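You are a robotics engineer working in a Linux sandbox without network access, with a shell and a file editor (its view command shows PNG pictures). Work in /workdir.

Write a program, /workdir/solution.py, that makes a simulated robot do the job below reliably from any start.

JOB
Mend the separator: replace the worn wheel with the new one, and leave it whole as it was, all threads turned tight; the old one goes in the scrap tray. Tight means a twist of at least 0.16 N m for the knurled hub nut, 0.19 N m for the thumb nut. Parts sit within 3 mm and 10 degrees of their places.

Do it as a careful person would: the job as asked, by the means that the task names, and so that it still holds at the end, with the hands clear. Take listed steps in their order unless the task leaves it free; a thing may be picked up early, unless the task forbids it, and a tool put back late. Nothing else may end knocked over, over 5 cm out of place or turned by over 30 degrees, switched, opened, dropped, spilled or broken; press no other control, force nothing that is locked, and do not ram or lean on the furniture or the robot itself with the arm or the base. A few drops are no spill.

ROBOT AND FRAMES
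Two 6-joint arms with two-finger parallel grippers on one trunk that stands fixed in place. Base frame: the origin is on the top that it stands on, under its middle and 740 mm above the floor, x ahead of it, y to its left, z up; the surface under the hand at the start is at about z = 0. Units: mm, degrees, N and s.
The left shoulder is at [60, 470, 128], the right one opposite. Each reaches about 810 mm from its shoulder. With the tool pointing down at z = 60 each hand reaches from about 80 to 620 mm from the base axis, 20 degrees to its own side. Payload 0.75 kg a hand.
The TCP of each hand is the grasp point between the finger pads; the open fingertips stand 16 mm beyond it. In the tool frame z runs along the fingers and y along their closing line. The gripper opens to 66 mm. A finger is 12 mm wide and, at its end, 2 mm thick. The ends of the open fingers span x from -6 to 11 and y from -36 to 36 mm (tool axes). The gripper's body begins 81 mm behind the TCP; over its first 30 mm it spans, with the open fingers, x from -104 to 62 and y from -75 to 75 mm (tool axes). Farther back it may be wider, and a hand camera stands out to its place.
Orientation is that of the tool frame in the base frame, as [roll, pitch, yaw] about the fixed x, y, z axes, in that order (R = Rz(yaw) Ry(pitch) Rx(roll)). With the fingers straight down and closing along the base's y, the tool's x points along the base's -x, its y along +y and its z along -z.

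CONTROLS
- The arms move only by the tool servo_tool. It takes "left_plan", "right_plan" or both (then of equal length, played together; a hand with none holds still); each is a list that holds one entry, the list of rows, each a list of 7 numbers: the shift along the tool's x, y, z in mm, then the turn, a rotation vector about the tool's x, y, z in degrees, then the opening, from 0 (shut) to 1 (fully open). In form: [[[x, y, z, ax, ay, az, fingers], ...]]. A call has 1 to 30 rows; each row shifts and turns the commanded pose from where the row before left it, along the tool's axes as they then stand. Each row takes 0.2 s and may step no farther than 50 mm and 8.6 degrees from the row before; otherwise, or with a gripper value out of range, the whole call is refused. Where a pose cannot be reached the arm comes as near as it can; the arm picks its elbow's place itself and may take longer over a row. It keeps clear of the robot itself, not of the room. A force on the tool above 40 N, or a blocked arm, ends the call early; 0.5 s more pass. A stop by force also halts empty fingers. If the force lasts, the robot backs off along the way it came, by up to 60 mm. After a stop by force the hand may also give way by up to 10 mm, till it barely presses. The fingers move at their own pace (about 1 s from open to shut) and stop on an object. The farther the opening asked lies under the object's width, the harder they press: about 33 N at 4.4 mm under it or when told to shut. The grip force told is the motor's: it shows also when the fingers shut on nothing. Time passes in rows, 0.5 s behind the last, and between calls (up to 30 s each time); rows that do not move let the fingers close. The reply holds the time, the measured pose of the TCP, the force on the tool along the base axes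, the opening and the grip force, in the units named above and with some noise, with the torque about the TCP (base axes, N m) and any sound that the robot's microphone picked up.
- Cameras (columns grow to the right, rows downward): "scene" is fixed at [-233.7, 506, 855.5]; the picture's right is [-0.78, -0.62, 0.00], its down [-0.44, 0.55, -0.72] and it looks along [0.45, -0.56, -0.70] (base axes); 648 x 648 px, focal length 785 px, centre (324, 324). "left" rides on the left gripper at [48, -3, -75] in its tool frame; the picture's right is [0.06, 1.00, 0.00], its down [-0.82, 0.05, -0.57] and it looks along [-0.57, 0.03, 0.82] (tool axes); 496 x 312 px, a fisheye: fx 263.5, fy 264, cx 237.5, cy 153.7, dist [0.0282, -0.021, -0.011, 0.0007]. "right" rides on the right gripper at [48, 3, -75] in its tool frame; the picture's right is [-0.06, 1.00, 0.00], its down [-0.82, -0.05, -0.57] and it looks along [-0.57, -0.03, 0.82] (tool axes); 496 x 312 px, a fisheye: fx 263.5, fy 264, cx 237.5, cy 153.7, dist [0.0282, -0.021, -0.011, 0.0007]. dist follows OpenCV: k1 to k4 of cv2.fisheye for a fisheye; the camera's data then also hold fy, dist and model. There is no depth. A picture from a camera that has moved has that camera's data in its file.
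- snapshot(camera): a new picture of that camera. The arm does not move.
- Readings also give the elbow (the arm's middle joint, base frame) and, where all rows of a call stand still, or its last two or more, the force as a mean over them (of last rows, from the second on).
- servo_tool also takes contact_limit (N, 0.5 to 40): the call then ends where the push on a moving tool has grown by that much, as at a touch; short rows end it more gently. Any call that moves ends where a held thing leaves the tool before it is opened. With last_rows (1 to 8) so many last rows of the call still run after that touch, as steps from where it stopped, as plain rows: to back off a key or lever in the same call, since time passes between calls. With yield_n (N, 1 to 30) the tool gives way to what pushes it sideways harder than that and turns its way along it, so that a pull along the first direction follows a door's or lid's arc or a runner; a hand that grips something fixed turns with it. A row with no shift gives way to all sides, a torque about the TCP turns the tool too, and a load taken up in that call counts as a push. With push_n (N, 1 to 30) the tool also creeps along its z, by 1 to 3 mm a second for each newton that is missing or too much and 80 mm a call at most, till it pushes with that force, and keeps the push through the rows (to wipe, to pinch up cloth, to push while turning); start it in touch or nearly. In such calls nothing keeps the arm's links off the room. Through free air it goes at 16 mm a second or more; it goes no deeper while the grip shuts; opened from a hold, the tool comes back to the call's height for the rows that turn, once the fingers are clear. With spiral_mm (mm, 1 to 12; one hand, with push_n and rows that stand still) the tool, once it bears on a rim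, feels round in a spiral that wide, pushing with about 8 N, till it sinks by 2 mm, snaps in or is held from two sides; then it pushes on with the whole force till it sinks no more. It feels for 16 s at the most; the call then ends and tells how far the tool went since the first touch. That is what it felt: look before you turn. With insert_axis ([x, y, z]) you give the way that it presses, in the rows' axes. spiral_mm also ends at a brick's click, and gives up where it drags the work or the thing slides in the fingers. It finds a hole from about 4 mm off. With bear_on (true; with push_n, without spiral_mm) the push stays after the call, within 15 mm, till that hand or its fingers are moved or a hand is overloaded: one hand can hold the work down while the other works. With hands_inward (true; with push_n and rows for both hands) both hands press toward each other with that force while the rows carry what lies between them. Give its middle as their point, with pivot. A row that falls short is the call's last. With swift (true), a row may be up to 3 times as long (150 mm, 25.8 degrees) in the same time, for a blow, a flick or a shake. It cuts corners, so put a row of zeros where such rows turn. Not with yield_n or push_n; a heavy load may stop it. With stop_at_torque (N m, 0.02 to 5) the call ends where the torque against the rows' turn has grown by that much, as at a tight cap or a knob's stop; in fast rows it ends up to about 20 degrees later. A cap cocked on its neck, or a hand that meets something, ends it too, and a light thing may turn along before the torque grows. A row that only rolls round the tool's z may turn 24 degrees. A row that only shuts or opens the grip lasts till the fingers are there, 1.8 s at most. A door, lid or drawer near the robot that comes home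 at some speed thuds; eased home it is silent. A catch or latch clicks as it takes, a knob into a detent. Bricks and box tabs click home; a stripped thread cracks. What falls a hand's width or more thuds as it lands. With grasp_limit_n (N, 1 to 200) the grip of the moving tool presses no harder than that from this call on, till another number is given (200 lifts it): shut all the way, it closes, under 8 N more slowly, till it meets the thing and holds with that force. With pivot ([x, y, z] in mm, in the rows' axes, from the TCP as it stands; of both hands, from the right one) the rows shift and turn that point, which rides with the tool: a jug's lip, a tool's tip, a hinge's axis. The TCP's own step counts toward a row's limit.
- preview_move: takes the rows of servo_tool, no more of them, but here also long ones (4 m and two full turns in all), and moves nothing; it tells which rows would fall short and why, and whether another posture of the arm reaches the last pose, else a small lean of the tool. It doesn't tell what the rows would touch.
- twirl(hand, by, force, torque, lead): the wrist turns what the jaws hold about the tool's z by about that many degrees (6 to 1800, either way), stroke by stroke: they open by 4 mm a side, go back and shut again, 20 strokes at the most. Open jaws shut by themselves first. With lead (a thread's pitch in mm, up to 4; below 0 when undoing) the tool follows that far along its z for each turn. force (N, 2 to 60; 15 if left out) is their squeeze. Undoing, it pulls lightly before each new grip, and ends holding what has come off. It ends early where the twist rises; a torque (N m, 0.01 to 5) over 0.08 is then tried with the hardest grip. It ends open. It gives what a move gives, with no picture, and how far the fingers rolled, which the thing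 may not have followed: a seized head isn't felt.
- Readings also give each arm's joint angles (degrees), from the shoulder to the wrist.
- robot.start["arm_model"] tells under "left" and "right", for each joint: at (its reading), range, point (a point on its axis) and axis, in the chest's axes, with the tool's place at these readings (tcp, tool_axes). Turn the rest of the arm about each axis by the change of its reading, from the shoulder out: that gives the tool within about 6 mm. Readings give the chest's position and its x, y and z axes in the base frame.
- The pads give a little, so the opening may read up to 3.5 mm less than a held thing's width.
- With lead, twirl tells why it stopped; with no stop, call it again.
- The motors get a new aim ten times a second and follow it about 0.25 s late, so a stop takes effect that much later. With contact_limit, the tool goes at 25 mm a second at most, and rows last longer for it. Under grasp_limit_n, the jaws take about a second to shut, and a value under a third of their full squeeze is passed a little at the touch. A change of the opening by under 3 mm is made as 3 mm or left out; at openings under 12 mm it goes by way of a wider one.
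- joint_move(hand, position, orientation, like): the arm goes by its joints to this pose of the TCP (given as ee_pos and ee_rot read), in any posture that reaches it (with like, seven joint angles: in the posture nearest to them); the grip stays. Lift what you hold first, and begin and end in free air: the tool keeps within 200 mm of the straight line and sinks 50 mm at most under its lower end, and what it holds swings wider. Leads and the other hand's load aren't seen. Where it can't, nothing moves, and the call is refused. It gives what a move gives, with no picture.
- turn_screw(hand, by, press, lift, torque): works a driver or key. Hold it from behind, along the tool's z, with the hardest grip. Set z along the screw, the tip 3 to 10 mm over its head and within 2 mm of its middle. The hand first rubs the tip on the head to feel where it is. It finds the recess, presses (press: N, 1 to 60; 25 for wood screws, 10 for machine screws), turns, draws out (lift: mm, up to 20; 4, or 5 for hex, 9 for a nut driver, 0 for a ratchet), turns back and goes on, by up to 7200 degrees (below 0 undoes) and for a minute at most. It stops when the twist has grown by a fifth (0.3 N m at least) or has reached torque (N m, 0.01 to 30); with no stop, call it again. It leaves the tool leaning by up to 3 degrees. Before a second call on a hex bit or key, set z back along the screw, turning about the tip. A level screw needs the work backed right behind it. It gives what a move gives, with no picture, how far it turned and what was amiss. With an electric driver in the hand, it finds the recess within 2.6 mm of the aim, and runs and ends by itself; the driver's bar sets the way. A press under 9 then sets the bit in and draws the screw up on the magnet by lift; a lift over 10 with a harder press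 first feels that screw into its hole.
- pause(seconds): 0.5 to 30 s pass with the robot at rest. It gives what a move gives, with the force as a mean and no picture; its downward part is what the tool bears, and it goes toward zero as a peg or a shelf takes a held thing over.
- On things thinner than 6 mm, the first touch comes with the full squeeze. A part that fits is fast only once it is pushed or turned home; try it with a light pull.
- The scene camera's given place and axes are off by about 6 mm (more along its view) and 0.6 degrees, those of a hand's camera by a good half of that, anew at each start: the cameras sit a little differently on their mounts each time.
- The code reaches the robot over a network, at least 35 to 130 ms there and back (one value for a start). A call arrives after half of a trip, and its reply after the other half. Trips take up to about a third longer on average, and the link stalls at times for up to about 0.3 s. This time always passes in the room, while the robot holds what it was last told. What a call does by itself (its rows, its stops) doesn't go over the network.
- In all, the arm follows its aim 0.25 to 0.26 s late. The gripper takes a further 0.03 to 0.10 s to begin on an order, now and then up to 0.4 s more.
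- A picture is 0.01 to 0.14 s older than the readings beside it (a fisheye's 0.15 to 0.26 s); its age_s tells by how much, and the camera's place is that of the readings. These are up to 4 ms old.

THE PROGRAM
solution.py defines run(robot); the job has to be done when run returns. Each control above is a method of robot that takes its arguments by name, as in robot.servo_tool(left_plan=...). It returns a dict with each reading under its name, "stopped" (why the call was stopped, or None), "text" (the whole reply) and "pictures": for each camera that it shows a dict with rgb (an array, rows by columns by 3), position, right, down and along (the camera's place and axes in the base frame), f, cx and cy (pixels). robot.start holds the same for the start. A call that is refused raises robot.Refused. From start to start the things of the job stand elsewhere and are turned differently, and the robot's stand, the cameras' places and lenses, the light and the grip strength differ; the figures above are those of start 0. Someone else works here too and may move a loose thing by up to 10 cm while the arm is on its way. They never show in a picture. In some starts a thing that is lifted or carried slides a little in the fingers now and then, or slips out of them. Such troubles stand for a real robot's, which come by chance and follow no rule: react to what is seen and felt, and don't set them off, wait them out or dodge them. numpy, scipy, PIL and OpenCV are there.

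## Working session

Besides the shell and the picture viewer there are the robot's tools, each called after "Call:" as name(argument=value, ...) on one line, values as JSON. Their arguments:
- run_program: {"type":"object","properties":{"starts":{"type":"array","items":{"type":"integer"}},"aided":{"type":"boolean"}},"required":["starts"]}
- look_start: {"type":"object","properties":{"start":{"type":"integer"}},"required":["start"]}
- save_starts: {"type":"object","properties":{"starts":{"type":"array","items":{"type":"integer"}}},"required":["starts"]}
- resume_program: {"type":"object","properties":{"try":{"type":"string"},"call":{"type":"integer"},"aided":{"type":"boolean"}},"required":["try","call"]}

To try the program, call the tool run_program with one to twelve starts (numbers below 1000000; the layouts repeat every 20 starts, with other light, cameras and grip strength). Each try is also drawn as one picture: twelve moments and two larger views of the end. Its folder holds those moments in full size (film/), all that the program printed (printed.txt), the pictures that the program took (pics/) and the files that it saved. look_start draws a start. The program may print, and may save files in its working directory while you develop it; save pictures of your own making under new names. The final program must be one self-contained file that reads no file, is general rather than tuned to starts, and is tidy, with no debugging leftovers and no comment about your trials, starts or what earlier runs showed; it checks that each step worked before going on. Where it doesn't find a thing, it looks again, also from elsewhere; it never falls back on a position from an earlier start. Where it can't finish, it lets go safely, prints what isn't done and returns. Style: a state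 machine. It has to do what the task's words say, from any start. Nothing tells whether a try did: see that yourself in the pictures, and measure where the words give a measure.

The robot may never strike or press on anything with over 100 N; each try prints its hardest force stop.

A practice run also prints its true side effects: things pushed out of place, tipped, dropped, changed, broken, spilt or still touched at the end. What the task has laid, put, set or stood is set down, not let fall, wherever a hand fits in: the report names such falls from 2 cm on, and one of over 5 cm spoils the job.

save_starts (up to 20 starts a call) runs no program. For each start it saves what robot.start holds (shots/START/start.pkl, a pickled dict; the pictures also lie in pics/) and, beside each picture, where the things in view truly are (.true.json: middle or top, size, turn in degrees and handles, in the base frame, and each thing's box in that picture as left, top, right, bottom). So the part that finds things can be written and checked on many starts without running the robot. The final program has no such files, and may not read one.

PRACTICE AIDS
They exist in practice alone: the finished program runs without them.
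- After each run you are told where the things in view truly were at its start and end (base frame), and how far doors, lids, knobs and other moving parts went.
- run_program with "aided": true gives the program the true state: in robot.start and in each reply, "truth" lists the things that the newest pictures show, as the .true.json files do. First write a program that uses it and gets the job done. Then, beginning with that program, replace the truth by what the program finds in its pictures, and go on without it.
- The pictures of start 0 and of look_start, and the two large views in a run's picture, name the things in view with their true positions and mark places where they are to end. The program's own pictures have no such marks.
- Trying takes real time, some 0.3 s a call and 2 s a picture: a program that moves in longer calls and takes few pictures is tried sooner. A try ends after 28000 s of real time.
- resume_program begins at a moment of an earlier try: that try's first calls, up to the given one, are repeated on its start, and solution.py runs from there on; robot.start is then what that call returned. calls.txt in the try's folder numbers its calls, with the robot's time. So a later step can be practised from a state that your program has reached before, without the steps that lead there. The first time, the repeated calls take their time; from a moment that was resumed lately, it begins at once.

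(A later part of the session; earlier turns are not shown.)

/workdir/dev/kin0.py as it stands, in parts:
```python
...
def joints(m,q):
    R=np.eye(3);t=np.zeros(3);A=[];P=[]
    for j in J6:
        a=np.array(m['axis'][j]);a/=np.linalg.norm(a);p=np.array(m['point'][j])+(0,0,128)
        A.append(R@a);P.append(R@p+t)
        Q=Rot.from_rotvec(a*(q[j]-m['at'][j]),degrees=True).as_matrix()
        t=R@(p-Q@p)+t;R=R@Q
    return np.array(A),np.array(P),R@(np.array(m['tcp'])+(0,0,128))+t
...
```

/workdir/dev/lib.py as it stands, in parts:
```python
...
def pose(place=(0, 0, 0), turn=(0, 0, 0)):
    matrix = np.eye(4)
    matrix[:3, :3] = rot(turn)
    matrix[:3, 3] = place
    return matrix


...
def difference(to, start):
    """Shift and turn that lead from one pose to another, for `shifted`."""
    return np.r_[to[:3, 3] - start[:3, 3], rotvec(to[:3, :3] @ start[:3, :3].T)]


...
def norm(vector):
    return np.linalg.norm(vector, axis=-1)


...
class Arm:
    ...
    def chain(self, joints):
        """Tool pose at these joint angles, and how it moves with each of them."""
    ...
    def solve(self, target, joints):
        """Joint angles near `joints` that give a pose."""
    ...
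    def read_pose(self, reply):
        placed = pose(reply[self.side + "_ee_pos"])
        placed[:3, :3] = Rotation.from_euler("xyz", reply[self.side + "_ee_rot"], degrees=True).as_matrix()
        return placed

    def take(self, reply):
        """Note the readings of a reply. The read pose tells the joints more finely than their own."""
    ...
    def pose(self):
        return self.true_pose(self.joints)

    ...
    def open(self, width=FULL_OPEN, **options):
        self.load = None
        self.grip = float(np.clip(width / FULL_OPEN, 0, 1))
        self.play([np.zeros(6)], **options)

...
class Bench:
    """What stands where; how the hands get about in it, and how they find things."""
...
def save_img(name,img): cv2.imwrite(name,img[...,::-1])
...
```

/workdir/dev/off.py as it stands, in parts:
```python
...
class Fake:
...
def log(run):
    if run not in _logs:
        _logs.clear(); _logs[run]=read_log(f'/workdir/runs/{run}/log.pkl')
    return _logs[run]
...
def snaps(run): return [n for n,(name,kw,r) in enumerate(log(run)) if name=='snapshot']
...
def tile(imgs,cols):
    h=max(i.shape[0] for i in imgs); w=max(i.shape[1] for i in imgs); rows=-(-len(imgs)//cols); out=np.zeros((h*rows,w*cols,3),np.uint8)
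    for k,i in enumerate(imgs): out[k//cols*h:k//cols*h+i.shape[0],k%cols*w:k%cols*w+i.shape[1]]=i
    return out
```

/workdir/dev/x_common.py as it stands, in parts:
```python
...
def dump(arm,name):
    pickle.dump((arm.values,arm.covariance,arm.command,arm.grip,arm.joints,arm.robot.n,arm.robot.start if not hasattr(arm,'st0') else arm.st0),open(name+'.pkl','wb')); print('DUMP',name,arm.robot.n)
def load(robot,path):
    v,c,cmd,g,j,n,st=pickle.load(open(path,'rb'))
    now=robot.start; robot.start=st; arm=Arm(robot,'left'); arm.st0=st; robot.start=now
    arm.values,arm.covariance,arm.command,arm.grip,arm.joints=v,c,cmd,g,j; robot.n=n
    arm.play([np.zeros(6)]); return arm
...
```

```bash
cd /workdir && cut -c1-190 runs/011_start4/printed.txt | sed -n 150,330p
```

```text
   [305 servo_tool] stopped in row 2 (left hand): it sank and bears again, or is held from two sides; the commanded pose is now the measured one
   spiral [305] tcp [325.6,63.1,78.] w 124 op 27.3 F [-0.8,0.8,0.6] Mz -0.04 load [324.3,61.6,49.] STOP
   lower [306] tcp [325.4,63.2,77.6] w 124 op 27.3 F [0.,-1.2,4.7] Mz 0.02 load [324.5,61.2,48.7] err [0.6,-0.1,1.6,-0.1,0.,0.1]
== check_seated [new wheel] call 308 t 576
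   seated new wheel -> -1.0397941821020709 T[330.,60.]z50y-90t0 sup 0.82 d[0.7,-0.1,-1.,0.,0.2,-0.3]
== fetch [spacer collar] call 309 t 576
   sight left spacer collar -> [205.2,220.8,-1.2,-0.] T[212.,220.]z0y-90t0 sup 0.94 d[0.3,0.,-0.6,-0.1,-0.3,-0.]
   lower [313] tcp [209.3,218.1,17.6] w 59 op 37.5 F [0.2,-0.7,1.3] Mz 0.00 err [1.6,-2.7,-0.2,-0.5,-0.3,-0.]
   settle [319] err [0.2,-1.1,-0.3,-0.5,-0.1,0.3]
   shut [320] tcp [206.9,219.3,18.1] w 60 op 23.7 F [-1.,0.1,0.5] Mz 0.00 sq 33.1
== put_on [spacer collar] call 321 t 592
   grip [0.2,0.2] off [1.9,0.1,18.8] at [321.4,61.3,104.6,0.] T[328.,60.]z105y-90t1 sup 0.75 d[-0.7,-0.,1.8,-1.1,-2.6,-0.1] | sup 0.65 d[-0.2,0.1,0.5,-0.1,-0.1,-0.]
   settle [330] err [0.2,-0.4,-0.1,-0.1,-0.,0.1]
   lower [331] tcp [326.1,60.3,113.1] w 57 op 23.7 F [-2.3,3.6,-1.8] Mz -0.01 load [324.2,60.3,94.3] STOP err [0.4,-0.9,25.3,-0.3,-0.1,0.1]
   [332 servo_tool] stopped in row 2 (left hand): it sank and bears again, or is held from two sides; the commanded pose is now the measured one
   spiral [332] tcp [325.8,61.7,90.4] w 57 op 23.7 F [0.1,-0.3,2.6] Mz 0.01 load [324.,61.6,71.6] STOP
   lower [333] tcp [326.,61.8,90.4] w 57 op 23.7 F [-0.6,3.6,2.2] Mz 0.03 load [324.2,61.9,71.6] err [0.3,0.7,2.6,-0.3,-0.3,0.]
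== check_seated [spacer collar] call 335 t 616
   seated spacer collar -> 2.072572772385186 T[330.,60.]z72y-90t0 sup 0.63 d[-0.7,0.3,2.1,0.1,-0.9,0.]
== fetch [hub nut] call 336 t 616
   sight left hub nut -> [260.3,197.1,-1.1,117.4] T[267.,196.]z0y178t0 sup 0.92 d[-0.3,0.5,-0.6,-0.,0.,0.]
   lower [340] tcp [260.8,196.4,19.8] w 156 op 41.7 F [-0.5,-0.5,1.] Mz 0.01 err [0.6,-1.3,-0.1,-0.5,-0.2,0.3]
   settle [342] err [-0.2,-0.3,0.1,-0.,0.2,0.]
   shut [343] tcp [260.5,196.6,20.4] w 156 op 28.2 F [-0.2,0.4,-0.8] Mz 0.01 sq 32.3
== put_on [hub nut] call 344 t 630
   grip [1.,0.7] off [-0.3,0.1,22.] at [327.6,61.7,105.8,122.8] T[334.,60.]z104y-177t2 sup 0.88 d[0.1,-0.6,-0.7,-2.6,-0.8,0.] | sup 0.85 d[-0.1,-0.3,-0.4,-0.6,-0.2,0.]
   settle [353] err [0.1,-0.2,0.1,-0.1,-0.,0.1]
   lower [354] tcp [324.3,60.7,113.7] w 165 op 28.2 F [-0.1,-1.2,-0.6] Mz 0.00 load [324.1,61.2,91.7] STOP err [0.2,-0.1,4.2,-0.1,-0.1,0.1]
   [355 servo_tool] the left tool went since the first touch: [0.0, -0.1, -0.5]
   spiral [355] tcp [324.5,60.5,112.6] w 164 op 28.2 F [-1.7,2.7,11.] Mz 0.04 load [324.2,61.,90.7]
   lower [356] tcp [324.4,60.6,112.7] w 165 op 28.2 F [-0.5,1.6,-2.9] Mz -0.03 load [324.2,61.1,90.8] STOP err [0.3,-0.2,3.3,-0.1,-0.1,0.5]
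== start_thread [hub nut] call 356 t 661
   nudge [0,0,-3] [357] tcp [324.5,60.5,112.7] w 165 op 28.2 F [-1.,1.9,0.5] Mz -0.03 load [324.1,61.2,90.8]
   roll -330 [358] tcp [324.8,60.5,112.3] w -164 op 28.2 F [-0.1,0.2,1.4] Mz 0.05 load [324.2,61.2,90.3]
   nudge [0,0,2] [359] tcp [324.8,60.6,112.3] w -165 op 28.2 F [0.7,0.3,-1.2] Mz 0.05 load [324.2,61.3,90.3]
   nudge [0.,0.,4.5] [360] tcp [324.7,60.6,112.3] w -165 op 28.2 F [0.6,0.,-7.7] Mz 0.03 load [324.1,61.3,90.3]
   nudge [0.,0.,2.] [361] tcp [324.7,60.5,112.3] w -165 op 28.2 F [1.2,-1.3,-9.3] Mz 0.02 load [324.1,61.3,90.3]
   nudge [0.,0.,2.] [362] tcp [324.7,60.5,112.4] w -165 op 28.2 F [1.5,-1.6,-10.7] Mz 0.05 load [324.1,61.3,90.5]
   nudge [0.,0.,-8.5] [363] tcp [324.8,60.5,112.3] w -165 op 28.2 F [0.4,-0.4,2.8] Mz 0.07 load [324.2,61.3,90.4]
== screw_down [hub nut] call 363 t 671
   shut [368] tcp [323.9,61.7,110.7] w 164 op 28.5 F [2.,-4.3,-0.2] Mz 0.04 sq 11.7
   roll -330 [369] tcp [323.8,61.7,109.6] w -165 op 28.5 F [3.3,-4.2,0.2] Mz 0.07
   shut [374] tcp [324.4,61.,109.3] w 164 op 28.5 F [-2.,2.9,-0.3] Mz 0.04 sq 11.6
   roll -330 [375] tcp [324.5,61.1,108.3] w -165 op 28.5 F [-1.5,0.2,1.5] Mz 0.08
   shut [380] tcp [323.6,63.,107.3] w 164 op 28.5 F [1.6,-3.7,0.8] Mz 0.01 sq 12.9
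   roll -330 [381] tcp [323.2,62.3,106.7] w -165 op 28.5 F [2.7,-3.2,-0.4] Mz 0.09
   shut [387] tcp [324.3,61.2,106.1] w 164 op 28.5 F [0.4,-1.1,0.] Mz -0.03 sq 11.6
   roll -330 [388] tcp [324.3,61.1,105.4] w -165 op 28.5 F [2.7,-3.2,-0.1] Mz 0.07
   shut [391] tcp [323.5,63.2,104.4] w 165 op 28.8 F [0.8,-1.4,0.5] Mz 0.01 sq 12.1
   roll -330 [392] tcp [323.,62.6,103.9] w -165 op 28.8 F [1.4,-0.5,-0.1] Mz 0.07
   shut [395] tcp [323.9,62.3,104.9] w 165 op 28.5 F [1.9,-1.5,-2.7] Mz 0.02 sq 12.0
   roll -330 [396] tcp [324.1,61.9,104.5] w -6 op 28.8 F [0.,1.5,0.6] Mz -0.27 STOP
   shut [402] tcp [323.9,61.9,104.9] w -5 op 28.2 F [-2.3,2.1,-0.1] Mz 0.02 sq 33.2
   roll -8 [403] tcp [323.9,62.1,105.] w -13 op 28.2 F [-1.5,0.5,0.1] Mz 0.33
== check_seated [hub nut] call 406 t 754
   seated hub nut -> 0.22007281032004755 T[330.,60.]z83y-176t0 sup 0.91 d[0.2,0.,0.2,0.,0.5,-0.]
== fetch [wheel guard] call 407 t 754
   sight left wheel guard -> [145.4,42.5,-1.,45.2] T[151.,43.]z0y-45t0 sup 1.00 d[-0.,-0.4,-0.1,-0.,-0.3,0.]
   lower [411] tcp [146.3,44.7,29.4] w 124 op 29.1 F [0.2,0.,1.] Mz -0.01 err [-0.8,0.3,-1.2,-0.4,0.1,0.1]
   settle [417] err [0.9,1.2,-0.3,0.3,-0.3,-0.1]
   shut [418] tcp [148.4,46.2,29.9] w 123 op 16.2 F [-0.5,2.7,1.9] Mz -0.07 sq 32.6
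== put_on [wheel guard] call 419 t 772
   grip [0.7,0.3] off [4.7,0.,30.8] at [325.2,61.2,141.2,0.7] T[332.,59.]z140y-90t1 sup 0.74 d[0.3,0.4,0.2,-0.6,1.,0.1] | sup 0.79 d[0.4,0.,-0.,-0.3,0.2,0.2]
   settle [425] err [-0.1,-0.4,-0.2,-0.4,-0.2,0.1]
   lower [427] tcp [328.2,60.9,160.] w 57 op 16.2 F [-1.7,3.6,-1.8] Mz 0.00 load [323.6,61.1,129.1] STOP err [-0.2,-0.2,20.1,-0.,0.1,0.1]
   [428 servo_tool] the left tool went since the first touch: [0.6, 1.9, -2.4]
   spiral [428] tcp [329.8,62.4,141.3] w 56 op 16.5 F [-7.4,3.1,9.4] Mz -0.01 load [324.9,62.2,110.5]
   lower [429] tcp [329.7,62.1,141.1] w 56 op 16.5 F [-9.,4.5,13.9] Mz -0.04 load [324.9,62.3,110.3] err [1.3,0.9,1.3,0.,0.4,-0.4]
== check_seated [wheel guard] call 431 t 806
   seated wheel guard -> 0.8243718167501868 T[330.,61.]z112y-90t0 sup 0.86 d[-0.4,1.1,0.8,0.,-0.3,0.5]
== fetch [right thumb nut] call 432 t 806
   sight left right thumb nut -> [203.2,158.2,-0.7,164.7] T[210.,99.]z0y-139t0 T[209.,157.]z0y-138t0 sup 0.87 d[0.3,-0.2,-0.4,0.1,0.,-0.]
   lower [437] tcp [202.9,156.8,18.6] w -130 op 37.5 F [0.1,-0.3,1.] Mz -0.03 err [0.2,-1.5,-3.2,-0.1,-0.4,-0.3]
   settle [440] err [-0.5,0.1,0.2,-0.,0.1,0.2]
   shut [441] tcp [201.6,158.,21.9] w -130 op 24.9 F [0.,1.,0.1] Mz 0.00 sq 32.5
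== put_on [right thumb nut] call 442 t 823
   grip [0.,0.5] off [1.6,-0.,22.5] at [322.8,10.1,140.8,104.6] T[210.,99.]z0y-139t0 T[329.,9.]z140y162t1 sup 0.93 d[-0.,-0.2,0.2,-1.4,0.3,-0.] | sup 0.93 d[0.,0.,0.1,-0.5,0.1,0.]
   settle [450] err [-0.4,-0.1,-0.3,-0.1,0.3,-0.1]
   lower [452] tcp [323.4,11.3,148.6] w 165 op 24.9 F [-2.1,3.3,-1.3] Mz 0.02 load [324.,9.8,126.1] STOP err [-0.3,0.6,6.1,-0.3,-0.2,-0.1]
   [453 servo_tool] stopped in row 2 (left hand): it sank and bears again, or is held from two sides; the commanded pose is now the measured one
   spiral [453] tcp [324.5,8.8,146.5] w 165 op 24.9 F [-0.1,-1.,1.1] Mz 0.00 load [324.9,7.5,124.] STOP
   lower [454] tcp [323.6,10.2,149.2] w 165 op 24.9 F [-1.7,4.4,-0.6] Mz 0.00 load [324.2,8.7,126.7] STOP err [-0.1,-0.5,6.7,-0.4,-0.1,-0.]
== start_thread [right thumb nut] call 454 t 852
   nudge [0,0,-3] [455] tcp [323.9,9.6,148.6] w 165 op 24.9 F [-1.6,2.2,-0.3] Mz -0.04 load [324.5,8.1,126.1]
   roll -330 [456] tcp [324.6,8.9,146.3] w -164 op 24.9 F [0.4,-0.2,2.4] Mz 0.04 load [325.8,7.9,123.8]
   nudge [0,0,2] [457] tcp [324.6,8.8,146.3] w -165 op 24.9 F [0.5,-0.6,1.6] Mz 0.03 load [325.9,7.8,123.8]
   nudge [0.,0.,4.5] [458] tcp [323.8,10.3,150.8] w -165 op 24.9 F [-2.2,4.,-1.8] Mz 0.01 load [325.,9.3,128.4]
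start_thread: the right thumb nut hasn't taken its thread
== recover [right thumb nut] call 458 t 859
== park [right thumb nut] call 459 t 861
   grip [0.7,3.8] off [-0.2,-0.,21.8] at [203.7,160.9,16.6,-89.6] T[210.,99.]z0y-139t0 T[210.,160.]z15y-29t7 sup 0.87 d[0.,-1.8,0.7,-4.2,0.4,-0.]
   lower [462] tcp [204.8,163.5,21.5] w -25 op 24.9 F [-0.6,-0.5,3.5] Mz -0.01 load [204.5,164.3,-0.3] STOP err [1.,3.4,8.7,-1.1,0.8,0.]
   sight left right thumb nut -> [204.8,163.9,-0.1,-89.8] T[210.,99.]z0y-139t0 T[211.,163.]z0y-30t0 sup 0.96 d[0.3,-0.4,-0.1,-0.,0.,-0.]
== fetch [right thumb nut] call 465 t 872
   sight left right thumb nut -> [204.7,164.,-0.5,-89.8] T[210.,99.]z0y-139t0 T[211.,163.]z0y-30t0 sup 0.94 d[-0.1,0.1,-0.4,0.,-0.,0.]
   lower [469] tcp [204.7,162.5,19.9] w -25 op 36.9 F [0.6,-0.2,1.6] Mz -0.03 err [-0.1,-0.9,-2.1,-0.3,-0.,-0.2]
   settle [471] err [-0.2,0.6,0.1,0.1,0.,0.2]
   shut [472] tcp [204.9,162.4,23.3] w -25 op 24.9 F [0.8,-0.2,-0.4] Mz 0.01 sq 33.4
== put_on [right thumb nut] call 473 t 880
   grip [1.2,0.4] off [0.8,0.,23.7] at [323.8,10.7,141.8,104.7] T[210.,99.]z0y-139t0 T[330.,9.]z141y165t1 sup 0.93 d[-0.1,0.3,0.7,-1.7,-0.5,0.] | sup 0.92 d[-0.3,0.9,0.1,-0.4,-0.2,-0.]
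   settle [482] err [-0.2,1.8,-0.7,0.5,0.1,0.1]
   lower [483] tcp [324.2,10.1,147.2] w 165 op 24.9 F [2.1,-1.7,3.6] Mz 0.01 load [324.3,9.4,123.6] err [0.1,0.2,3.6,-0.1,0.1,0.1]
== start_thread [right thumb nut] call 483 t 896
   nudge [0,0,-3] [484] tcp [324.2,10.2,147.2] w 165 op 24.9 F [2.8,-0.9,5.8] Mz 0.04 load [324.3,9.4,123.5]
   roll -330 [485] tcp [323.8,10.,146.] w -164 op 24.9 F [2.4,-3.4,2.6] Mz 0.04 load [324.3,9.3,122.4]
   nudge [0,0,2] [486] tcp [323.8,10.,146.] w -165 op 24.9 F [0.6,-1.7,-2.5] Mz 0.03 load [324.3,9.2,122.3]
   nudge [0.,0.,4.5] [487] tcp [323.8,10.,146.] w -165 op 24.9 F [0.6,-0.7,-8.9] Mz 0.03 load [324.3,9.3,122.4]
   nudge [0.,0.,2.] [488] tcp [323.8,10.,146.1] w -165 op 24.9 F [0.7,-0.1,-10.1] Mz 0.03 load [324.2,9.5,122.4]
   nudge [0.,0.,-6.5] [489] tcp [323.9,9.9,146.] w -165 op 24.9 F [2.1,-3.8,3.9] Mz 0.02 load [324.3,9.3,122.3]
== screw_down [right thumb nut] call 489 t 905
   shut [494] tcp [323.9,11.4,143.6] w 164 op 25.2 F [0.1,-0.5,0.1] Mz 0.04 sq 12.5
   roll -330 [495] tcp [323.3,10.6,143.2] w -165 op 25.2 F [0.8,-2.7,-0.7] Mz 0.04
   shut [499] tcp [324.3,10.4,142.] w 164 op 25.2 F [-1.6,0.5,1.5] Mz 0.00 sq 12.5
   roll -330 [500] tcp [323.8,10.,141.] w -165 op 25.2 F [-2.6,1.7,-0.9] Mz 0.05
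   shut [507] tcp [324.7,7.,143.] w 164 op 24.9 F [-2.,-0.1,5.5] Mz 0.06 sq 12.8
   roll -330 [508] tcp [325.3,8.3,142.] w -166 op 24.6 F [-4.7,8.5,0.5] Mz 0.06
   shut [515] tcp [323.8,11.1,137.8] w 164 op 24.9 F [-0.3,0.2,2.] Mz 0.02 sq 11.5
   roll -330 [516] tcp [323.5,10.5,136.8] w -165 op 24.6 F [-1.7,1.,0.1] Mz 0.02
   shut [523] tcp [324.1,10.,138.9] w 164 op 24.6 F [2.2,-3.5,0.7] Mz -0.01 sq 13.1
   roll -330 [524] tcp [324.,9.7,137.7] w -165 op 24.6 F [0.3,0.3,0.1] Mz 0.06
   shut [531] tcp [324.4,9.5,140.6] w 164 op 24.6 F [-1.6,1.2,-0.5] Mz 0.05 sq 12.4
   roll -330 [532] tcp [324.9,11.1,140.] w -46 op 24.9 F [-0.2,2.2,-0.1] Mz -0.28 STOP
   shut [535] tcp [324.6,9.6,138.4] w 60 op 24.6 F [-0.8,1.1,0.] Mz -0.02 sq 33.0
   roll -8 [536] tcp [324.7,9.5,138.4] w 53 op 24.6 F [1.9,-4.,1.2] Mz 0.39
   roll -2 [538] tcp [324.5,9.6,138.4] w 51 op 24.6 F [-0.3,-0.3,-0.8] Mz 0.35
   roll -4 [540] tcp [324.6,9.5,138.4] w 47 op 24.9 F [3.,-4.1,1.8] Mz 0.32
   roll -2 [541] tcp [324.5,9.5,138.4] w 45 op 24.9 F [0.5,-2.8,0.3] Mz 0.32
   roll -2 [542] tcp [324.4,9.5,138.5] w 42 op 24.9 F [0.,-1.6,0.3] Mz 0.32
   roll -2 [543] tcp [324.4,9.5,138.5] w 39 op 24.9 F [0.3,-2.,0.] Mz 0.25
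   roll -3 [544] tcp [324.4,9.5,138.5] w 37 op 24.6 F [1.2,-1.9,0.8] Mz 0.27
   roll -2 [545] tcp [324.3,9.6,138.5] w 34 op 24.6 F [0.2,-2.8,-0.2] Mz 0.18
   roll -6 [546] tcp [324.4,9.5,138.5] w 28 op 24.0 F [0.8,-2.3,-0.1] Mz 0.32
   roll -2 [547] tcp [324.3,9.5,138.5] w 26 op 24.0 F [0.4,-1.9,0.9] Mz 0.37
   roll -2 [549] tcp [324.1,9.6,138.5] w 24 op 24.3 F [0.4,-2.4,1.3] Mz 0.38
   roll -4 [551] tcp [324.1,9.6,138.5] w 20 op 24.3 F [-0.5,-2.2,1.6] Mz 0.47
   roll -2 [553] tcp [323.8,9.9,138.5] w 18 op 24.3 F [-2.5,1.5,-0.8] Mz 0.42
== check_seated [right thumb nut] call 556 t 1015
   seated right thumb nut -> -0.21662612913860357 T[210.,99.]z0y-139t0 T[330.,8.]z117y128t0 sup 0.97 d[0.,0.1,-0.2,-0.8,-0.4,-0.]
== fetch [left thumb nut] call 557 t 1015
   sight left left thumb nut -> [205.,99.9,-0.5,157.8] T[210.,99.]z0y-139t0 T[330.,8.]z117y128t0 sup 0.86 d[0.1,0.4,-0.5,0.1,0.,-0.]
   lower [562] tcp [203.4,101.5,18.3] w -133 op 37.5 F [0.1,0.6,0.2] Mz 0.00 err [-1.1,1.4,-3.7,0.2,0.2,0.1]
   settle [565] err [0.5,0.1,0.5,0.,-0.3,-0.3]
   shut [566] tcp [204.9,100.3,22.7] w -134 op 24.9 F [0.5,-1.,-0.9] Mz 0.00 sq 33.2
== put_on [left thumb nut] call 567 t 1033
   grip [0.5,0.3] off [0.1,0.1,23.] at [321.9,114.,141.9,111.1] T[328.,113.]z142y174t1 T[330.,8.]z117y128t0 sup 0.97 d[-0.1,-0.2,0.4,-0.8,0.2,-0.] | sup 0.95 d[-0.1,0.1,0.2,-0.3,0.,0.]
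   settle [577] err [-0.7,1.3,0.1,0.4,0.3,-0.]
   lower [579] tcp [323.9,113.,146.2] w 165 op 24.9 F [1.9,-2.,-4.4] Mz -0.03 load [323.9,113.1,123.2] STOP err [0.4,-0.3,3.2,0.2,0.,0.5]
== start_thread [left thumb nut] call 579 t 1056
   nudge [0,0,-3] [580] tcp [323.7,113.2,146.7] w 165 op 24.9 F [0.7,0.1,0.5] Mz -0.06 load [323.6,113.3,123.7]
   roll -330 [581] tcp [324.,113.1,145.9] w -164 op 24.6 F [1.8,-3.2,-0.6] Mz 0.07 load [323.9,113.3,122.9]
   nudge [0,0,2] [582] tcp [324.,113.2,145.9] w -165 op 24.6 F [0.3,-0.7,-1.9] Mz 0.07 load [323.9,113.4,122.9]
   nudge [0.,0.,4.5] [583] tcp [323.9,113.2,146.1] w -165 op 24.6 F [3.4,-3.4,-9.5] Mz -0.01 load [323.8,113.4,123.1]
   nudge [0.,0.,2.] [584] tcp [323.9,113.1,146.1] w -165 op 24.6 F [3.3,-3.7,-10.8] Mz 0.01 load [323.8,113.3,123.1]
   nudge [0.,0.,-6.5] [585] tcp [323.9,113.1,146.] w -165 op 24.6 F [2.5,-2.2,-1.2] Mz -0.03 load [323.8,113.3,123.]
== screw_down [left thumb nut] call 585 t 1065
   shut [592] tcp [323.9,113.5,145.] w 164 op 25.2 F [-1.5,2.8,-0.2] Mz 0.06 sq 11.5
   roll -330 [593] tcp [323.8,113.2,144.3] w -166 op 24.9 F [-1.7,2.3,0.9] Mz 0.09
   shut [598] tcp [323.5,113.7,144.8] w 164 op 24.9 F [2.1,-1.,0.2] Mz 0.06 sq 12.7
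   roll -330 [599] tcp [323.3,113.6,144.3] w -165 op 24.9 F [1.6,0.6,0.6] Mz 0.04
   shut [604] tcp [324.,113.1,142.2] w 164 op 24.6 F [-0.3,0.3,1.7] Mz 0.02 sq 12.5
   roll -330 [605] tcp [324.2,112.9,141.2] w -166 op 24.6 F [0.4,-2.7,0.6] Mz 0.03
   shut [609] tcp [323.4,114.3,141.] w 165 op 24.9 F [2.7,-1.5,-0.1] Mz -0.03 sq 11.2
   roll -330 [610] tcp [322.8,114.,140.2] w -165 op 24.6 F [2.9,-3.6,-0.1] Mz 0.07
   shut [615] tcp [322.9,116.4,140.7] w 163 op 24.6 F [-1.4,1.2,3.3] Mz 0.02 sq 12.5
   roll -330 [616] tcp [321.6,115.4,139.9] w -166 op 24.6 F [-0.7,0.7,0.1] Mz 0.06
   shut [620] tcp [323.5,113.8,138.9] w 165 op 24.6 F [2.3,-1.9,0.9] Mz -0.03 sq 11.4
   roll -330 [621] tcp [323.6,113.2,138.5] w -60 op 24.6 F [1.1,-0.5,0.4] Mz -0.18 STOP
   shut [624] tcp [323.4,113.3,138.4] w 60 op 24.0 F [0.6,-0.4,1.6] Mz -0.06 sq 33.1
   roll -8 [625] tcp [323.3,113.4,138.4] w 54 op 24.0 F [0.,-0.6,-0.1] Mz 0.19
   roll -5 [626] tcp [323.3,113.4,138.4] w 48 op 24.0 F [-0.9,-0.7,0.1] Mz 0.26
   roll -2 [627] tcp [323.3,113.4,138.4] w 46 op 24.0 F [0.1,-1.3,0.5] Mz 0.25
   roll -3 [628] tcp [323.3,113.4,138.4] w 43 op 24.0 F [0.5,-0.8,-1.3] Mz 0.27
   roll -2 [629] tcp [323.4,113.4,138.4] w 41 op 24.0 F [-1.6,0.2,0.4] Mz 0.32
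   roll -2 [630] tcp [323.4,113.5,138.4] w 38 op 24.3 F [-0.4,-0.7,-0.2] Mz 0.33
   roll -4 [632] tcp [323.4,113.4,138.5] w 34 op 24.3 F [-0.5,-0.6,1.1] Mz 0.40
   roll -2 [634] tcp [323.5,113.5,138.5] w 31 op 24.3 F [-0.8,-1.2,0.4] Mz 0.43
   roll -2 [636] tcp [323.5,113.4,138.5] w 29 op 24.3 F [-1.2,-0.9,3.5] Mz 0.57
   roll -2 [638] tcp [323.3,113.6,138.4] w 27 op 24.3 F [0.2,-1.,-0.7] Mz 0.42
== check_seated [left thumb nut] call 641 t 1163
   seated left thumb nut -> -0.7036964960463052 T[330.,112.]z117y113t0 T[330.,8.]z117y128t0 sup 0.82 d[0.2,0.1,-0.7,0.4,0.2,-0.]
== inspect [left thumb nut] call 642 t 1163
```

```bash
cd /workdir && cat > /tmp/a.py <<'E'
from off import *
run='010_start15'
L=log(run)
S=[n for n in snaps(run) if n>242]
print(S[:40])
imgs=[]
for n in S[:12]:
    d=list(L[n][2]['pictures'].values())[0]
    im=d['rgb']
    if im.shape[0]>400: im=cv2.resize(im[100:508],(496,312))
    imgs.append(im)
save_img('/tmp/m.png',tile(imgs,3))
E
dev/py /tmp/a.py
```

```text
[247, 249, 250, 252, 254, 256, 258, 260, 262, 264, 266, 269, 271, 274, 276, 279, 282, 285, 290, 292, 293, 295, 297, 299, 301, 303, 305, 307, 310, 313, 316, 319, 322, 325, 327, 330, 335, 337, 338, 340]
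```

View /tmp/m.png

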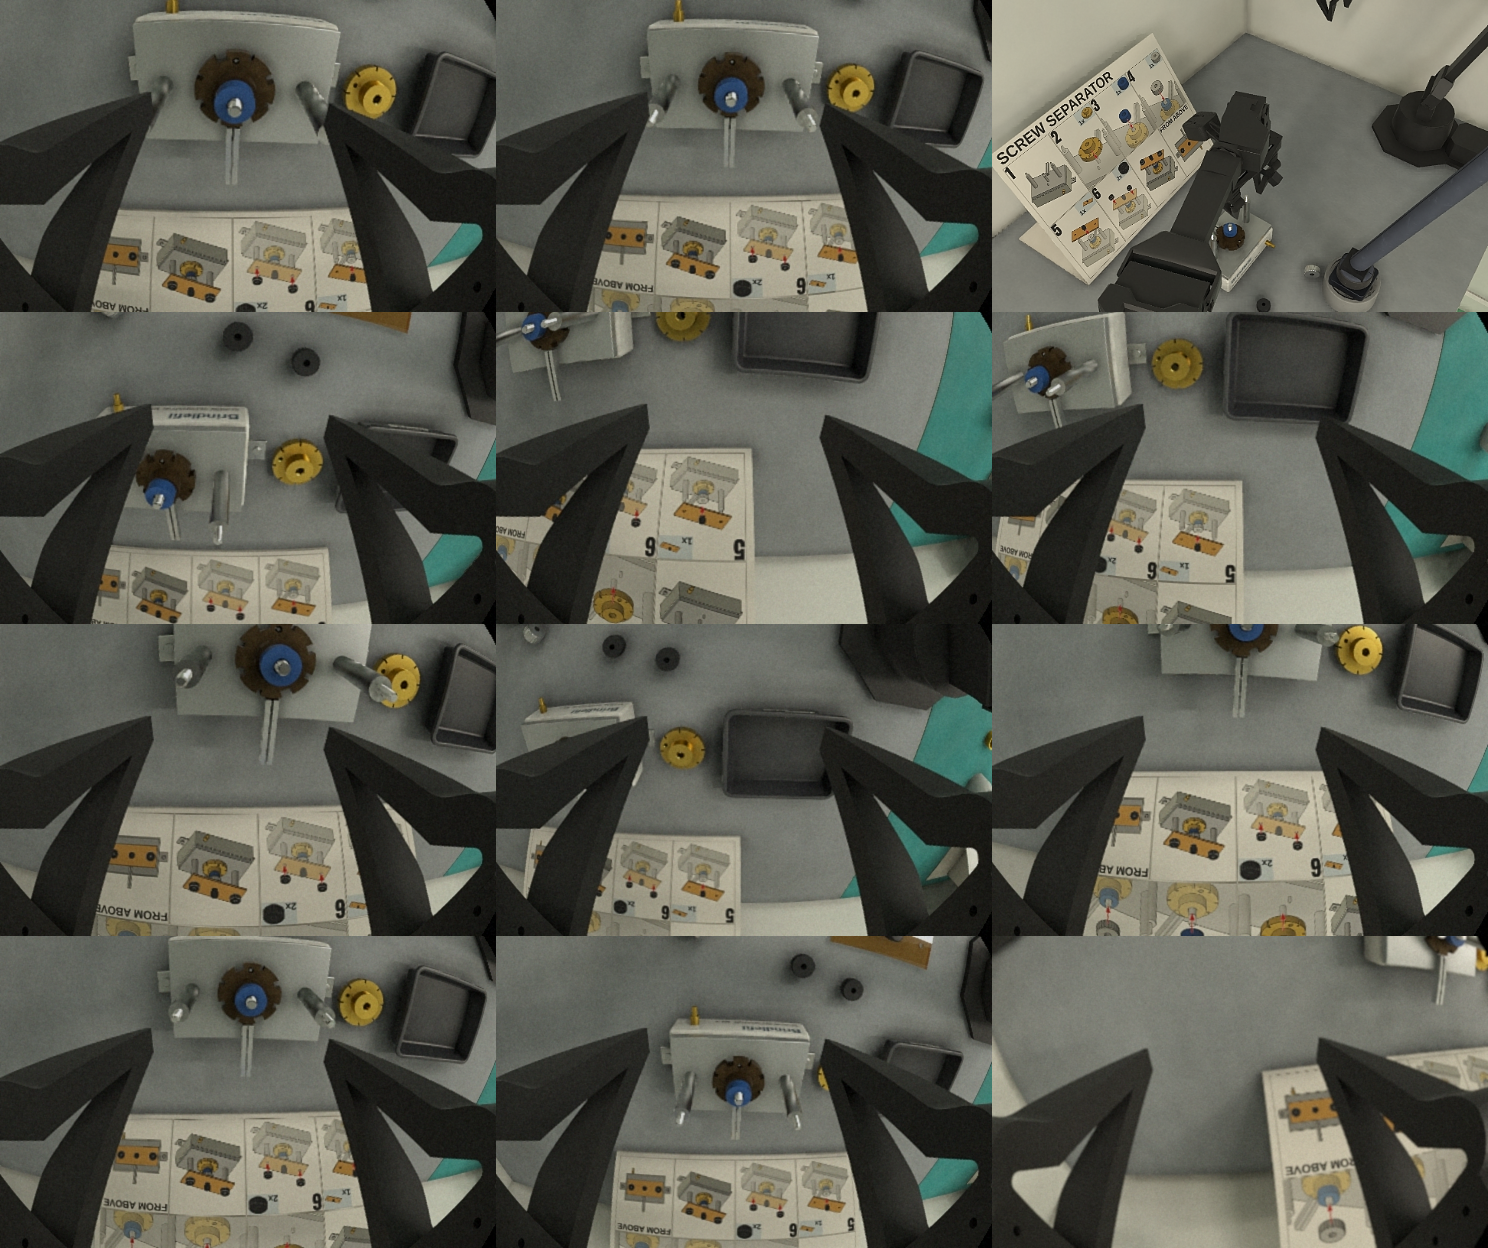

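```bash
cd /workdir && cat > /tmp/fr.py <<'E'
from off import *
import sys
out={}
for run in ['011_start4','011_start0','011_start7','011_start11','011_start15']:
    L=log(run); b=Bench(Fake(L[0][2])); a=b.left
    def ik(T,q):
        for _ in range(30):
            P,J=a.chain(q); e=difference(T,P)
            if norm(e)<1e-3: break
            q=q+np.linalg.solve(J.T@J+1e-4*np.eye(6),J.T@e)*min(1,15/np.abs(np.linalg.solve(J.T@J+1e-4*np.eye(6),J.T@e)).max())
        return q
    C=a.read_pose(L[0][2]); qc=a.joints.copy(); known=0; rec=[]
    for n,(name,kw,r) in enumerate(L[1:],1):
        if name!='servo_tool' or 'left_plan' not in kw: continue
        q0=a.joints.copy(); qc0=qc.copy(); prev=qc.copy(); head=np.zeros(6)
        rows=kw['left_plan'][0]
        for row in rows:
            C=C@pose(row[:3],row[3:6]); qn=ik(C,qc); d=qn-qc
            head=np.where(np.abs(d)>0.01,d,head); qc=qn
        a.take(r)
        if r['stopped'] or 'push_n' in kw or 'out of reach' in r['text']:
            C=a.read_pose(r); qc=a.joints.copy(); known=n if r['stopped'] else 0; continue
        lever=a.chain(a.joints)[1][2,1:3]
        rec.append(np.r_[n,known,len(rows),a.opening>r['left_opening']-1 and rows[-1][6]>0,qc-a.joints,head,a.joints-q0,lever,qc-qc0])
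    out[run]=np.array(rec)
pickle.dump(out,open('/tmp/fr.pkl','wb'))
for run,R in out.items():
    print(run)
    for j in range(6):
        tr=R[:,4+j]; mv=R[:,16+j]; hd=R[:,10+j]; free=R[:,3]>0
        s=''
        for sg in (1,-1):
            for lo,hi in ((.03,.5),(.5,3),(3,999)):
                m=free&(mv*sg>lo)&(mv*sg<hi)&(hd*sg>0)
                s+=f' | {m.sum():3d} {np.median(tr[m]) if m.any() else 0:5.2f}±{np.std(tr[m]) if m.any() else 0:.2f}'
        m=free&(np.abs(mv)<.02)
        print(j,s,' stuck',np.percentile(tr[m],[2,98]).round(2))
print(a.limits, a.zero)
E
dev/py /tmp/fr.py
```

```text
011_start4
0  |  40  0.18±0.50 |   5  0.15±1.15 |   8  0.08±0.87 |  31 -0.27±0.46 |   2 -0.58±0.17 |  11 -0.23±0.37  stuck [-0.52  0.47]
1  |  25  0.04±0.29 |  15  0.09±0.49 |  16  0.19±0.70 |  44 -1.01±0.48 |  11 -1.39±0.50 |  13 -0.85±0.46  stuck [-1.54  0.23]
2  |  30  0.61±0.57 |  31  0.14±0.63 |  16  0.29±0.57 |  44 -0.16±0.58 |  10 -0.26±0.39 |  20 -0.31±0.75  stuck [-0.67  1.37]
3  |  66  0.16±0.39 |  23 -0.08±0.38 |   0  0.00±0.00 |  72 -0.20±0.33 |  18 -0.07±0.26 |   0  0.00±0.00  stuck [-0.48  0.46]
4  |  34  0.03±0.61 |  31 -0.03±0.58 |  23 -0.16±0.45 |  43 -0.63±0.73 |  38 -0.18±0.64 |  32  0.10±0.62  stuck [-2.12  0.45]
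5  |  39  0.27±0.39 |  18  0.39±0.57 |  24  0.48±0.39 |  39 -0.22±0.56 |   9 -0.13±0.21 |  31 -0.58±0.33  stuck [-1.17  0.86]
011_start0
0  |  15  0.24±0.20 |   1  1.14±0.00 |   9  0.09±0.18 |  12 -0.19±0.36 |   1 -0.62±0.00 |   8 -0.17±0.60  stuck [-0.6   0.46]
1  |  10  0.03±0.26 |   7 -0.14±0.41 |  11 -0.06±0.24 |  25 -1.25±0.32 |   5 -1.50±0.56 |   8 -0.63±0.26  stuck [-1.72  0.02]
2  |  25  0.26±0.37 |  11  0.95±0.60 |   7  0.12±0.50 |  20 -0.36±0.25 |   6 -0.31±0.84 |  13 -0.38±0.68  stuck [-0.6   0.77]
3  |  46  0.16±0.29 |   7  0.06±0.32 |   0  0.00±0.00 |  33 -0.19±0.31 |   7  0.04±0.33 |   1 -0.74±0.00  stuck [-0.86  0.16]
4  |  16 -0.27±0.35 |  17 -0.40±0.30 |  15 -0.42±0.28 |  27 -0.47±0.31 |  18 -0.61±0.26 |  14 -0.29±0.42  stuck [-1.01  0.13]
5  |  26  0.27±0.31 |   4  0.55±0.26 |   6  0.66±0.39 |  22 -0.27±0.36 |   5 -0.36±0.56 |  26 -0.69±0.57  stuck [-0.12  0.57]
011_start7
0  |  27  0.31±0.25 |   3  0.06±0.22 |   8  0.08±0.24 |  30 -0.29±0.24 |   1 -0.33±0.00 |   9 -0.27±0.36  stuck [-0.42  0.55]
1  |  22  0.34±0.36 |  26  0.03±0.40 |  11  0.04±0.27 |  38 -1.18±0.43 |  12 -1.06±0.39 |  11 -0.75±0.44  stuck [-1.62  0.31]
2  |  40  0.49±0.32 |  26  0.57±0.52 |  16  0.53±0.64 |  42 -0.08±0.30 |  10 -0.17±0.38 |  18 -0.14±0.53  stuck [-0.28  0.91]
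3  |  60  0.12±0.26 |  20  0.17±0.30 |   0  0.00±0.00 |  51 -0.12±0.27 |  14  0.12±0.28 |   0  0.00±0.00  stuck [-0.43  0.66]
4  |  27 -0.02±0.52 |  36 -0.37±0.49 |  19 -0.15±0.59 |  41 -0.39±0.50 |  38 -0.59±0.58 |  31 -0.35±0.54  stuck [-1.57  0.02]
5  |  26  0.15±0.60 |  17  0.19±0.53 |  24  0.15±0.44 |  34 -0.29±0.67 |  10 -0.05±0.55 |  26 -0.59±0.36  stuck [-1.47  0.86]
011_start11
0  |  10  0.33±0.11 |   2  0.42±0.48 |   4  0.09±0.16 |  13 -0.19±0.17 |   0  0.00±0.00 |   9  0.02±0.31  stuck [-0.33  0.51]
1  |   9  0.00±0.25 |   7  0.11±0.39 |   7 -0.06±0.35 |  26 -1.25±0.35 |   4 -1.53±0.42 |   8 -0.90±0.41  stuck [-1.63  0.3 ]
2  |  29  0.66±0.39 |  13  0.45±0.42 |   9  0.78±0.27 |  11 -0.31±0.36 |  10  0.45±0.36 |   9 -0.50±0.47  stuck [-0.27  1.05]
3  |  21  0.04±0.23 |   9 -0.25±0.21 |   0  0.00±0.00 |  27 -0.27±0.28 |   8 -0.26±0.16 |   0  0.00±0.00  stuck [-0.48  0.31]
4  |  12 -0.49±0.28 |  15 -0.41±0.37 |   9 -0.08±0.30 |  22 -0.65±0.35 |  13 -0.48±0.32 |  14 -0.48±0.31  stuck [-0.85 -0.04]
5  |  15  0.21±0.17 |   2  0.78±0.14 |   5  0.22±0.37 |  19 -0.06±0.32 |   4 -0.39±0.15 |  26 -0.53±0.35  stuck [-0.33  0.61]
011_start15
0  |  17  0.25±0.17 |   3  0.35±0.25 |   7  0.03±0.14 |  17 -0.23±0.23 |   0  0.00±0.00 |   6 -0.12±0.62  stuck [-0.25  0.56]
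1  |   9 -0.03±0.27 |  12  0.11±0.30 |  13  0.02±0.22 |  25 -1.17±0.35 |   4 -1.34±0.28 |   9 -0.68±0.29  stuck [-1.38  0.22]
2  |  25  0.01±0.23 |  14  0.53±0.42 |   8  0.53±0.40 |  17 -0.42±0.34 |  11 -0.53±0.32 |  10 -0.38±0.38  stuck [-0.33  1.24]
3  |  37 -0.01±0.45 |   4 -0.22±0.22 |   0  0.00±0.00 |  35 -0.32±0.41 |   7 -0.33±0.50 |   0  0.00±0.00  stuck [-0.54  0.96]
4  |  13 -0.23±0.24 |  15 -0.48±0.33 |  14 -0.33±0.22 |  19 -0.30±0.24 |  12 -0.44±0.23 |  21 -0.45±0.31  stuck [-0.43 -0.01]
5  |  19  0.28±0.40 |   8  0.30±0.63 |   7  0.36±0.41 |  18 -0.05±0.55 |   1 -0.12±0.00 |  26 -0.67±0.50  stuck [-0.45  0.69]
[[-175.  175.]
 [-104.   70.]
 [   2.  178.]
 [-175.  175.]
 [-105.  126.]
 [-175.  175.]] [ 11.96  -8.82  88.72   0.1  101.15  11.87]
```

```bash
cd /workdir && cat > /tmp/fr2.py <<'E'
import pickle,numpy as np
np.set_printoptions(precision=2,suppress=True,linewidth=220,formatter={'float':lambda x:'%6.2f'%x})
out=pickle.load(open('/tmp/fr.pkl','rb'))
R=out['011_start4']
for r in R:
    if 143<r[0]<152 or 242<r[0]<253 or 293<r[0]<304 or 473<r[0]<484 or 83<r[0]<101:
        print(int(r[0]),int(r[1]),'%2d'%r[2],'dc',r[24:30],'dq',r[16:22],'tr',r[4:10])
E
dev/py /tmp/fr2.py
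```

```text
84 79  5 dc [ -0.11  -1.57   5.88  -0.08  -5.27  -0.61] dq [ -0.26   0.09   4.56   0.02  -4.95  -0.82] tr [ -0.22  -1.37   0.83  -0.06  -0.29  -0.58]
85 79  2 dc [  0.59  -0.82   0.51  -0.09   0.41   0.34] dq [  0.02  -0.79   0.68   0.00   0.14  -0.16] tr [  0.35  -1.39   0.67  -0.15  -0.02  -0.07]
86 79  2 dc [  0.13   0.70  -0.93  -0.05  -0.43   0.31] dq [  0.06  -0.04  -0.15  -0.04  -0.34   0.04] tr [  0.41  -0.66  -0.11  -0.16  -0.10   0.19]
87 79  2 dc [  0.00   0.00   0.00   0.00   0.00   0.00] dq [  0.02  -0.01  -0.30  -0.00   0.28   0.04] tr [  0.40  -0.65   0.19  -0.16  -0.38   0.16]
88 79 14 dc [ -0.00  -0.01   0.02   0.02  -0.01 330.00] dq [  0.11  -0.15   0.14  -0.12  -0.22 329.22] tr [  0.29  -0.50   0.07  -0.02  -0.17   0.93]
89 79  1 dc [  0.00   0.00   0.00   0.00   0.00   0.00] dq [  0.02  -0.02   0.40   0.00  -0.56   0.91] tr [  0.27  -0.49  -0.33  -0.02   0.39   0.02]
90 79 14 dc [  0.00   0.01  -0.02  -0.02   0.01 -329.80] dq [  0.04  -0.00  -0.03  -0.04   0.09 -328.99] tr [  0.22  -0.47  -0.32  -0.00   0.31  -0.79]
91 79  2 dc [ -0.56   0.67  -0.45   0.48   0.84  -0.12] dq [  0.00  -0.04  -0.23   0.29   1.09  -0.78] tr [ -0.34   0.24  -0.54   0.18   0.06  -0.13]
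92 79  2 dc [ -0.12   0.26  -0.20  -0.56  -0.65   0.66] dq [ -0.21   0.24  -0.34  -0.23  -0.57   0.28] tr [ -0.25   0.25  -0.39  -0.16  -0.02   0.26]
93 79  2 dc [  0.60  -0.67   0.94   0.56   0.65   0.38] dq [  0.04   0.05   0.43   0.44   0.26   0.54] tr [  0.31  -0.47   0.12  -0.03   0.37   0.10]
94 79  2 dc [ -0.08  -0.34  -0.72  -0.56  -0.15  -0.42] dq [ -0.00  -0.02   0.01  -0.17   0.12  -0.08] tr [  0.24  -0.78  -0.62  -0.42   0.10  -0.24]
95 79  2 dc [  0.00   0.00   0.00   0.00   0.00   0.00] dq [  0.05  -0.04  -0.16  -0.13   0.11   0.02] tr [  0.19  -0.74  -0.46  -0.28  -0.01  -0.26]
96 79 14 dc [ -0.00  -0.01   0.02   0.02  -0.01 330.00] dq [ -0.02   0.12  -0.40  -0.18   0.32 328.92] tr [  0.20  -0.87  -0.04  -0.08  -0.34   0.82]
97 79  1 dc [  0.00   0.00   0.00   0.00   0.00   0.00] dq [ -0.00   0.02  -0.06  -0.00  -0.61   0.40] tr [  0.21  -0.89   0.02  -0.08   0.26   0.42]
98 79 14 dc [  0.00   0.01  -0.02  -0.02   0.01 -330.10] dq [  0.03  -0.08   0.01   0.00   0.17 -328.99] tr [  0.17  -0.80  -0.01  -0.11   0.10  -0.69]
99 79  2 dc [  0.00   0.00   0.00   0.00   0.00   0.00] dq [ -0.00  -0.01   0.03   0.01  -0.03  -0.40] tr [  0.18  -0.78  -0.04  -0.12   0.13  -0.28]
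100 79 14 dc [ -0.00  -0.01   0.02   0.02  -0.01 330.00] dq [  0.03  -0.09  -0.01   0.01   0.07 329.16] tr [  0.15  -0.70  -0.00  -0.10   0.04   0.55]
145 141 18 dc [ -8.77  22.70 -52.41   0.37  30.27  82.17] dq [ -8.20  22.10 -52.72   0.34  30.66  82.25] tr [  0.04   0.06  -0.68  -0.31  -0.14   0.38]
146 141  6 dc [  0.48  -0.82   4.79  -0.37  -4.74  -0.30] dq [ -0.02   0.21   3.95  -0.28  -4.73   0.19] tr [  0.54  -0.97   0.17  -0.40  -0.15  -0.11]
147 141  2 dc [  0.13  -0.53   0.39  -0.08   0.38  -0.22] dq [  0.11  -0.29   0.61  -0.20   0.21  -0.05] tr [  0.56  -1.22  -0.06  -0.28   0.02  -0.28]
148 141  2 dc [ -0.31  -0.24  -0.95   0.74  -0.35  -0.17] dq [  0.02  -0.12  -0.36   0.54  -0.22  -0.23] tr [  0.23  -1.34  -0.64  -0.09  -0.11  -0.22]
149 141  2 dc [ -0.05  -0.13   0.72  -0.56   0.35   0.38] dq [ -0.01  -0.04  -0.02  -0.09   0.60   0.01] tr [  0.19  -1.43   0.10  -0.56  -0.36   0.15]
150 141  2 dc [  0.03  -0.09   0.16  -0.34  -0.59  -0.03] dq [ -0.02  -0.00  -0.01  -0.37  -0.57   0.00] tr [  0.23  -1.51   0.26  -0.53  -0.38   0.11]
151 141  2 dc [  0.00   0.00   0.00   0.00   0.00   0.00] dq [  0.04  -0.03  -0.03  -0.43   0.00   0.06] tr [  0.19  -1.48   0.29  -0.10  -0.38   0.05]
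244 238  2 dc [  0.66   2.00   4.29  -0.18  -4.57   0.48] dq [  0.07   0.08   4.48  -0.24  -4.89   0.53] tr [  0.33  -0.22   1.91  -0.38  -0.78   0.55]
245 238  7 dc [  0.09   1.43   2.02   0.70  -2.85  -0.38] dq [  0.40   1.24   2.37   0.24  -2.84   0.00] tr [  0.01  -0.03   1.55   0.08  -0.80   0.17]
246 238  2 dc [ -0.57   0.14  -0.82  -0.52   0.58   0.02] dq [ -0.09   0.29  -0.24   0.01   0.71  -0.17] tr [ -0.47  -0.18   0.97  -0.45  -0.92   0.36]
247 238  2 dc [ -0.23  -1.37  -0.10  -0.19  -0.62   0.26] dq [ -0.46  -0.14   0.10  -0.23  -1.38   0.07] tr [ -0.24  -1.41   0.78  -0.41  -0.17   0.55]
248 238  2 dc [  0.63   0.60  -0.19   0.64   0.74  -0.06] dq [  0.03   0.02   0.01   0.75   0.96  -0.04] tr [  0.37  -0.84   0.58  -0.52  -0.39   0.53]
249 238  2 dc [  0.21  -0.18  -0.20  -0.71  -0.70   0.10] dq [  0.40  -0.04  -0.47  -0.91  -0.04   0.11] tr [  0.19  -0.97   0.84  -0.32  -1.05   0.52]
250 238  2 dc [ -0.63   0.28   0.94   0.75  -0.18  -0.25] dq [ -0.02  -0.10   0.79   0.50  -0.96  -0.04] tr [ -0.43  -0.59   0.99  -0.08  -0.27   0.30]
251 238  2 dc [ -0.17   0.33  -0.70  -0.56   0.81   0.08] dq [ -0.05   0.01  -0.29  -0.43   1.10   0.05] tr [ -0.55  -0.27   0.59  -0.21  -0.57   0.33]
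252 238  2 dc [  0.00   0.00   0.00   0.00   0.00   0.00] dq [ -0.06   0.03  -0.24   0.00   0.19   0.03] tr [ -0.49  -0.30   0.83  -0.21  -0.75   0.31]
294 258 19 dc [ -6.60  -4.04  14.18   0.29  -9.61  61.97] dq [ -6.86  -5.06  14.25   0.45  -9.59  61.98] tr [ -0.32  -1.70   1.02  -0.05  -0.83   0.43]
296 258  2 dc [ -0.53   0.31   2.17   0.98  -2.59   6.64] dq [ -0.25   0.03   2.37   0.94  -2.70   6.49] tr [ -0.60  -1.41   0.82  -0.01  -0.73   0.59]
297 258  2 dc [  0.49   0.25  -0.65  -0.75   0.65   0.22] dq [  0.01   0.05  -0.08  -0.53   0.67   0.52] tr [ -0.12  -1.21   0.25  -0.23  -0.75   0.28]
298 258  2 dc [  0.12   0.20  -0.56  -0.20  -0.53  -0.41] dq [  0.04  -0.00  -0.14  -0.37  -0.58   0.02] tr [ -0.04  -1.01  -0.17  -0.06  -0.70  -0.15]
299 258  2 dc [  0.08   0.20  -0.43   0.73   0.56  -0.36] dq [  0.03  -0.03  -0.54   0.44   0.68  -0.45] tr [  0.01  -0.77  -0.06   0.23  -0.82  -0.06]
300 258  2 dc [  0.06   0.27   0.90  -0.57  -0.74   0.43] dq [  0.07   0.43  -0.09  -0.48  -0.67   0.16] tr [ -0.00  -0.93   0.94   0.15  -0.89   0.21]
301 258  2 dc [ -0.45  -1.40   0.28   0.58   0.60  -0.30] dq [  0.02  -0.06   0.22   0.61   0.56  -0.00] tr [ -0.47  -2.27   1.00   0.11  -0.84  -0.09]
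302 258  2 dc [ -0.06  -0.14  -0.60  -0.56  -0.40   0.02] dq [  0.02  -0.02  -0.03  -0.27  -0.37   0.06] tr [ -0.55  -2.39   0.43  -0.18  -0.87  -0.13]
474 462 30 dc [ -4.91  33.84 -74.48  -0.06  42.05 190.06] dq [ -4.67  33.07 -74.99  -0.00  42.89 189.91] tr [ -0.37   0.23  -0.45  -0.01  -0.02   0.28]
476 462  2 dc [  0.54  -0.68   3.08  -0.32  -2.95   0.07] dq [ -0.02   0.16   2.14  -0.20  -2.88   0.25] tr [  0.18  -0.62   0.49  -0.13  -0.09   0.11]
477 462  2 dc [  0.12  -0.53   0.98   0.54  -0.14  -0.34] dq [  0.06  -0.00   0.53   0.24   0.14  -0.02] tr [  0.24  -1.15   0.94   0.16  -0.37  -0.21]
478 462  2 dc [  0.05  -0.53   0.44  -0.54  -0.27  -0.15] dq [  0.06  -0.45   1.35  -0.15  -1.07   0.03] tr [  0.23  -1.23   0.03  -0.22   0.42  -0.39]
479 462  2 dc [ -0.41  -0.08  -0.95   0.20   0.84  -0.17] dq [ -0.02  -0.05  -0.99  -0.09   1.45  -0.30] tr [ -0.16  -1.25   0.06   0.07  -0.18  -0.26]
480 462  2 dc [  0.07   0.60   0.74   0.29  -0.68   0.42] dq [ -0.01  -0.01   0.20   0.29  -0.52   0.00] tr [ -0.08  -0.64   0.61   0.08  -0.34   0.16]
481 462  2 dc [  0.02   0.10  -0.72  -0.50  -0.15   0.13] dq [ -0.01  -0.02   0.39  -0.24  -0.75   0.16] tr [ -0.05  -0.51  -0.50  -0.18   0.26   0.13]
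482 462  2 dc [  0.03   0.18  -0.49   0.32   0.82  -0.34] dq [ -0.00  -0.02  -0.33  -0.11   0.95  -0.00] tr [ -0.02  -0.32  -0.66   0.25   0.13  -0.21]
483 462  3 dc [  0.00  -0.82   2.89   0.24  -2.53   0.01] dq [ -0.02  -0.21   1.29   0.22  -1.63  -0.03] tr [  0.01  -0.92   0.93   0.26  -0.77  -0.17]
```

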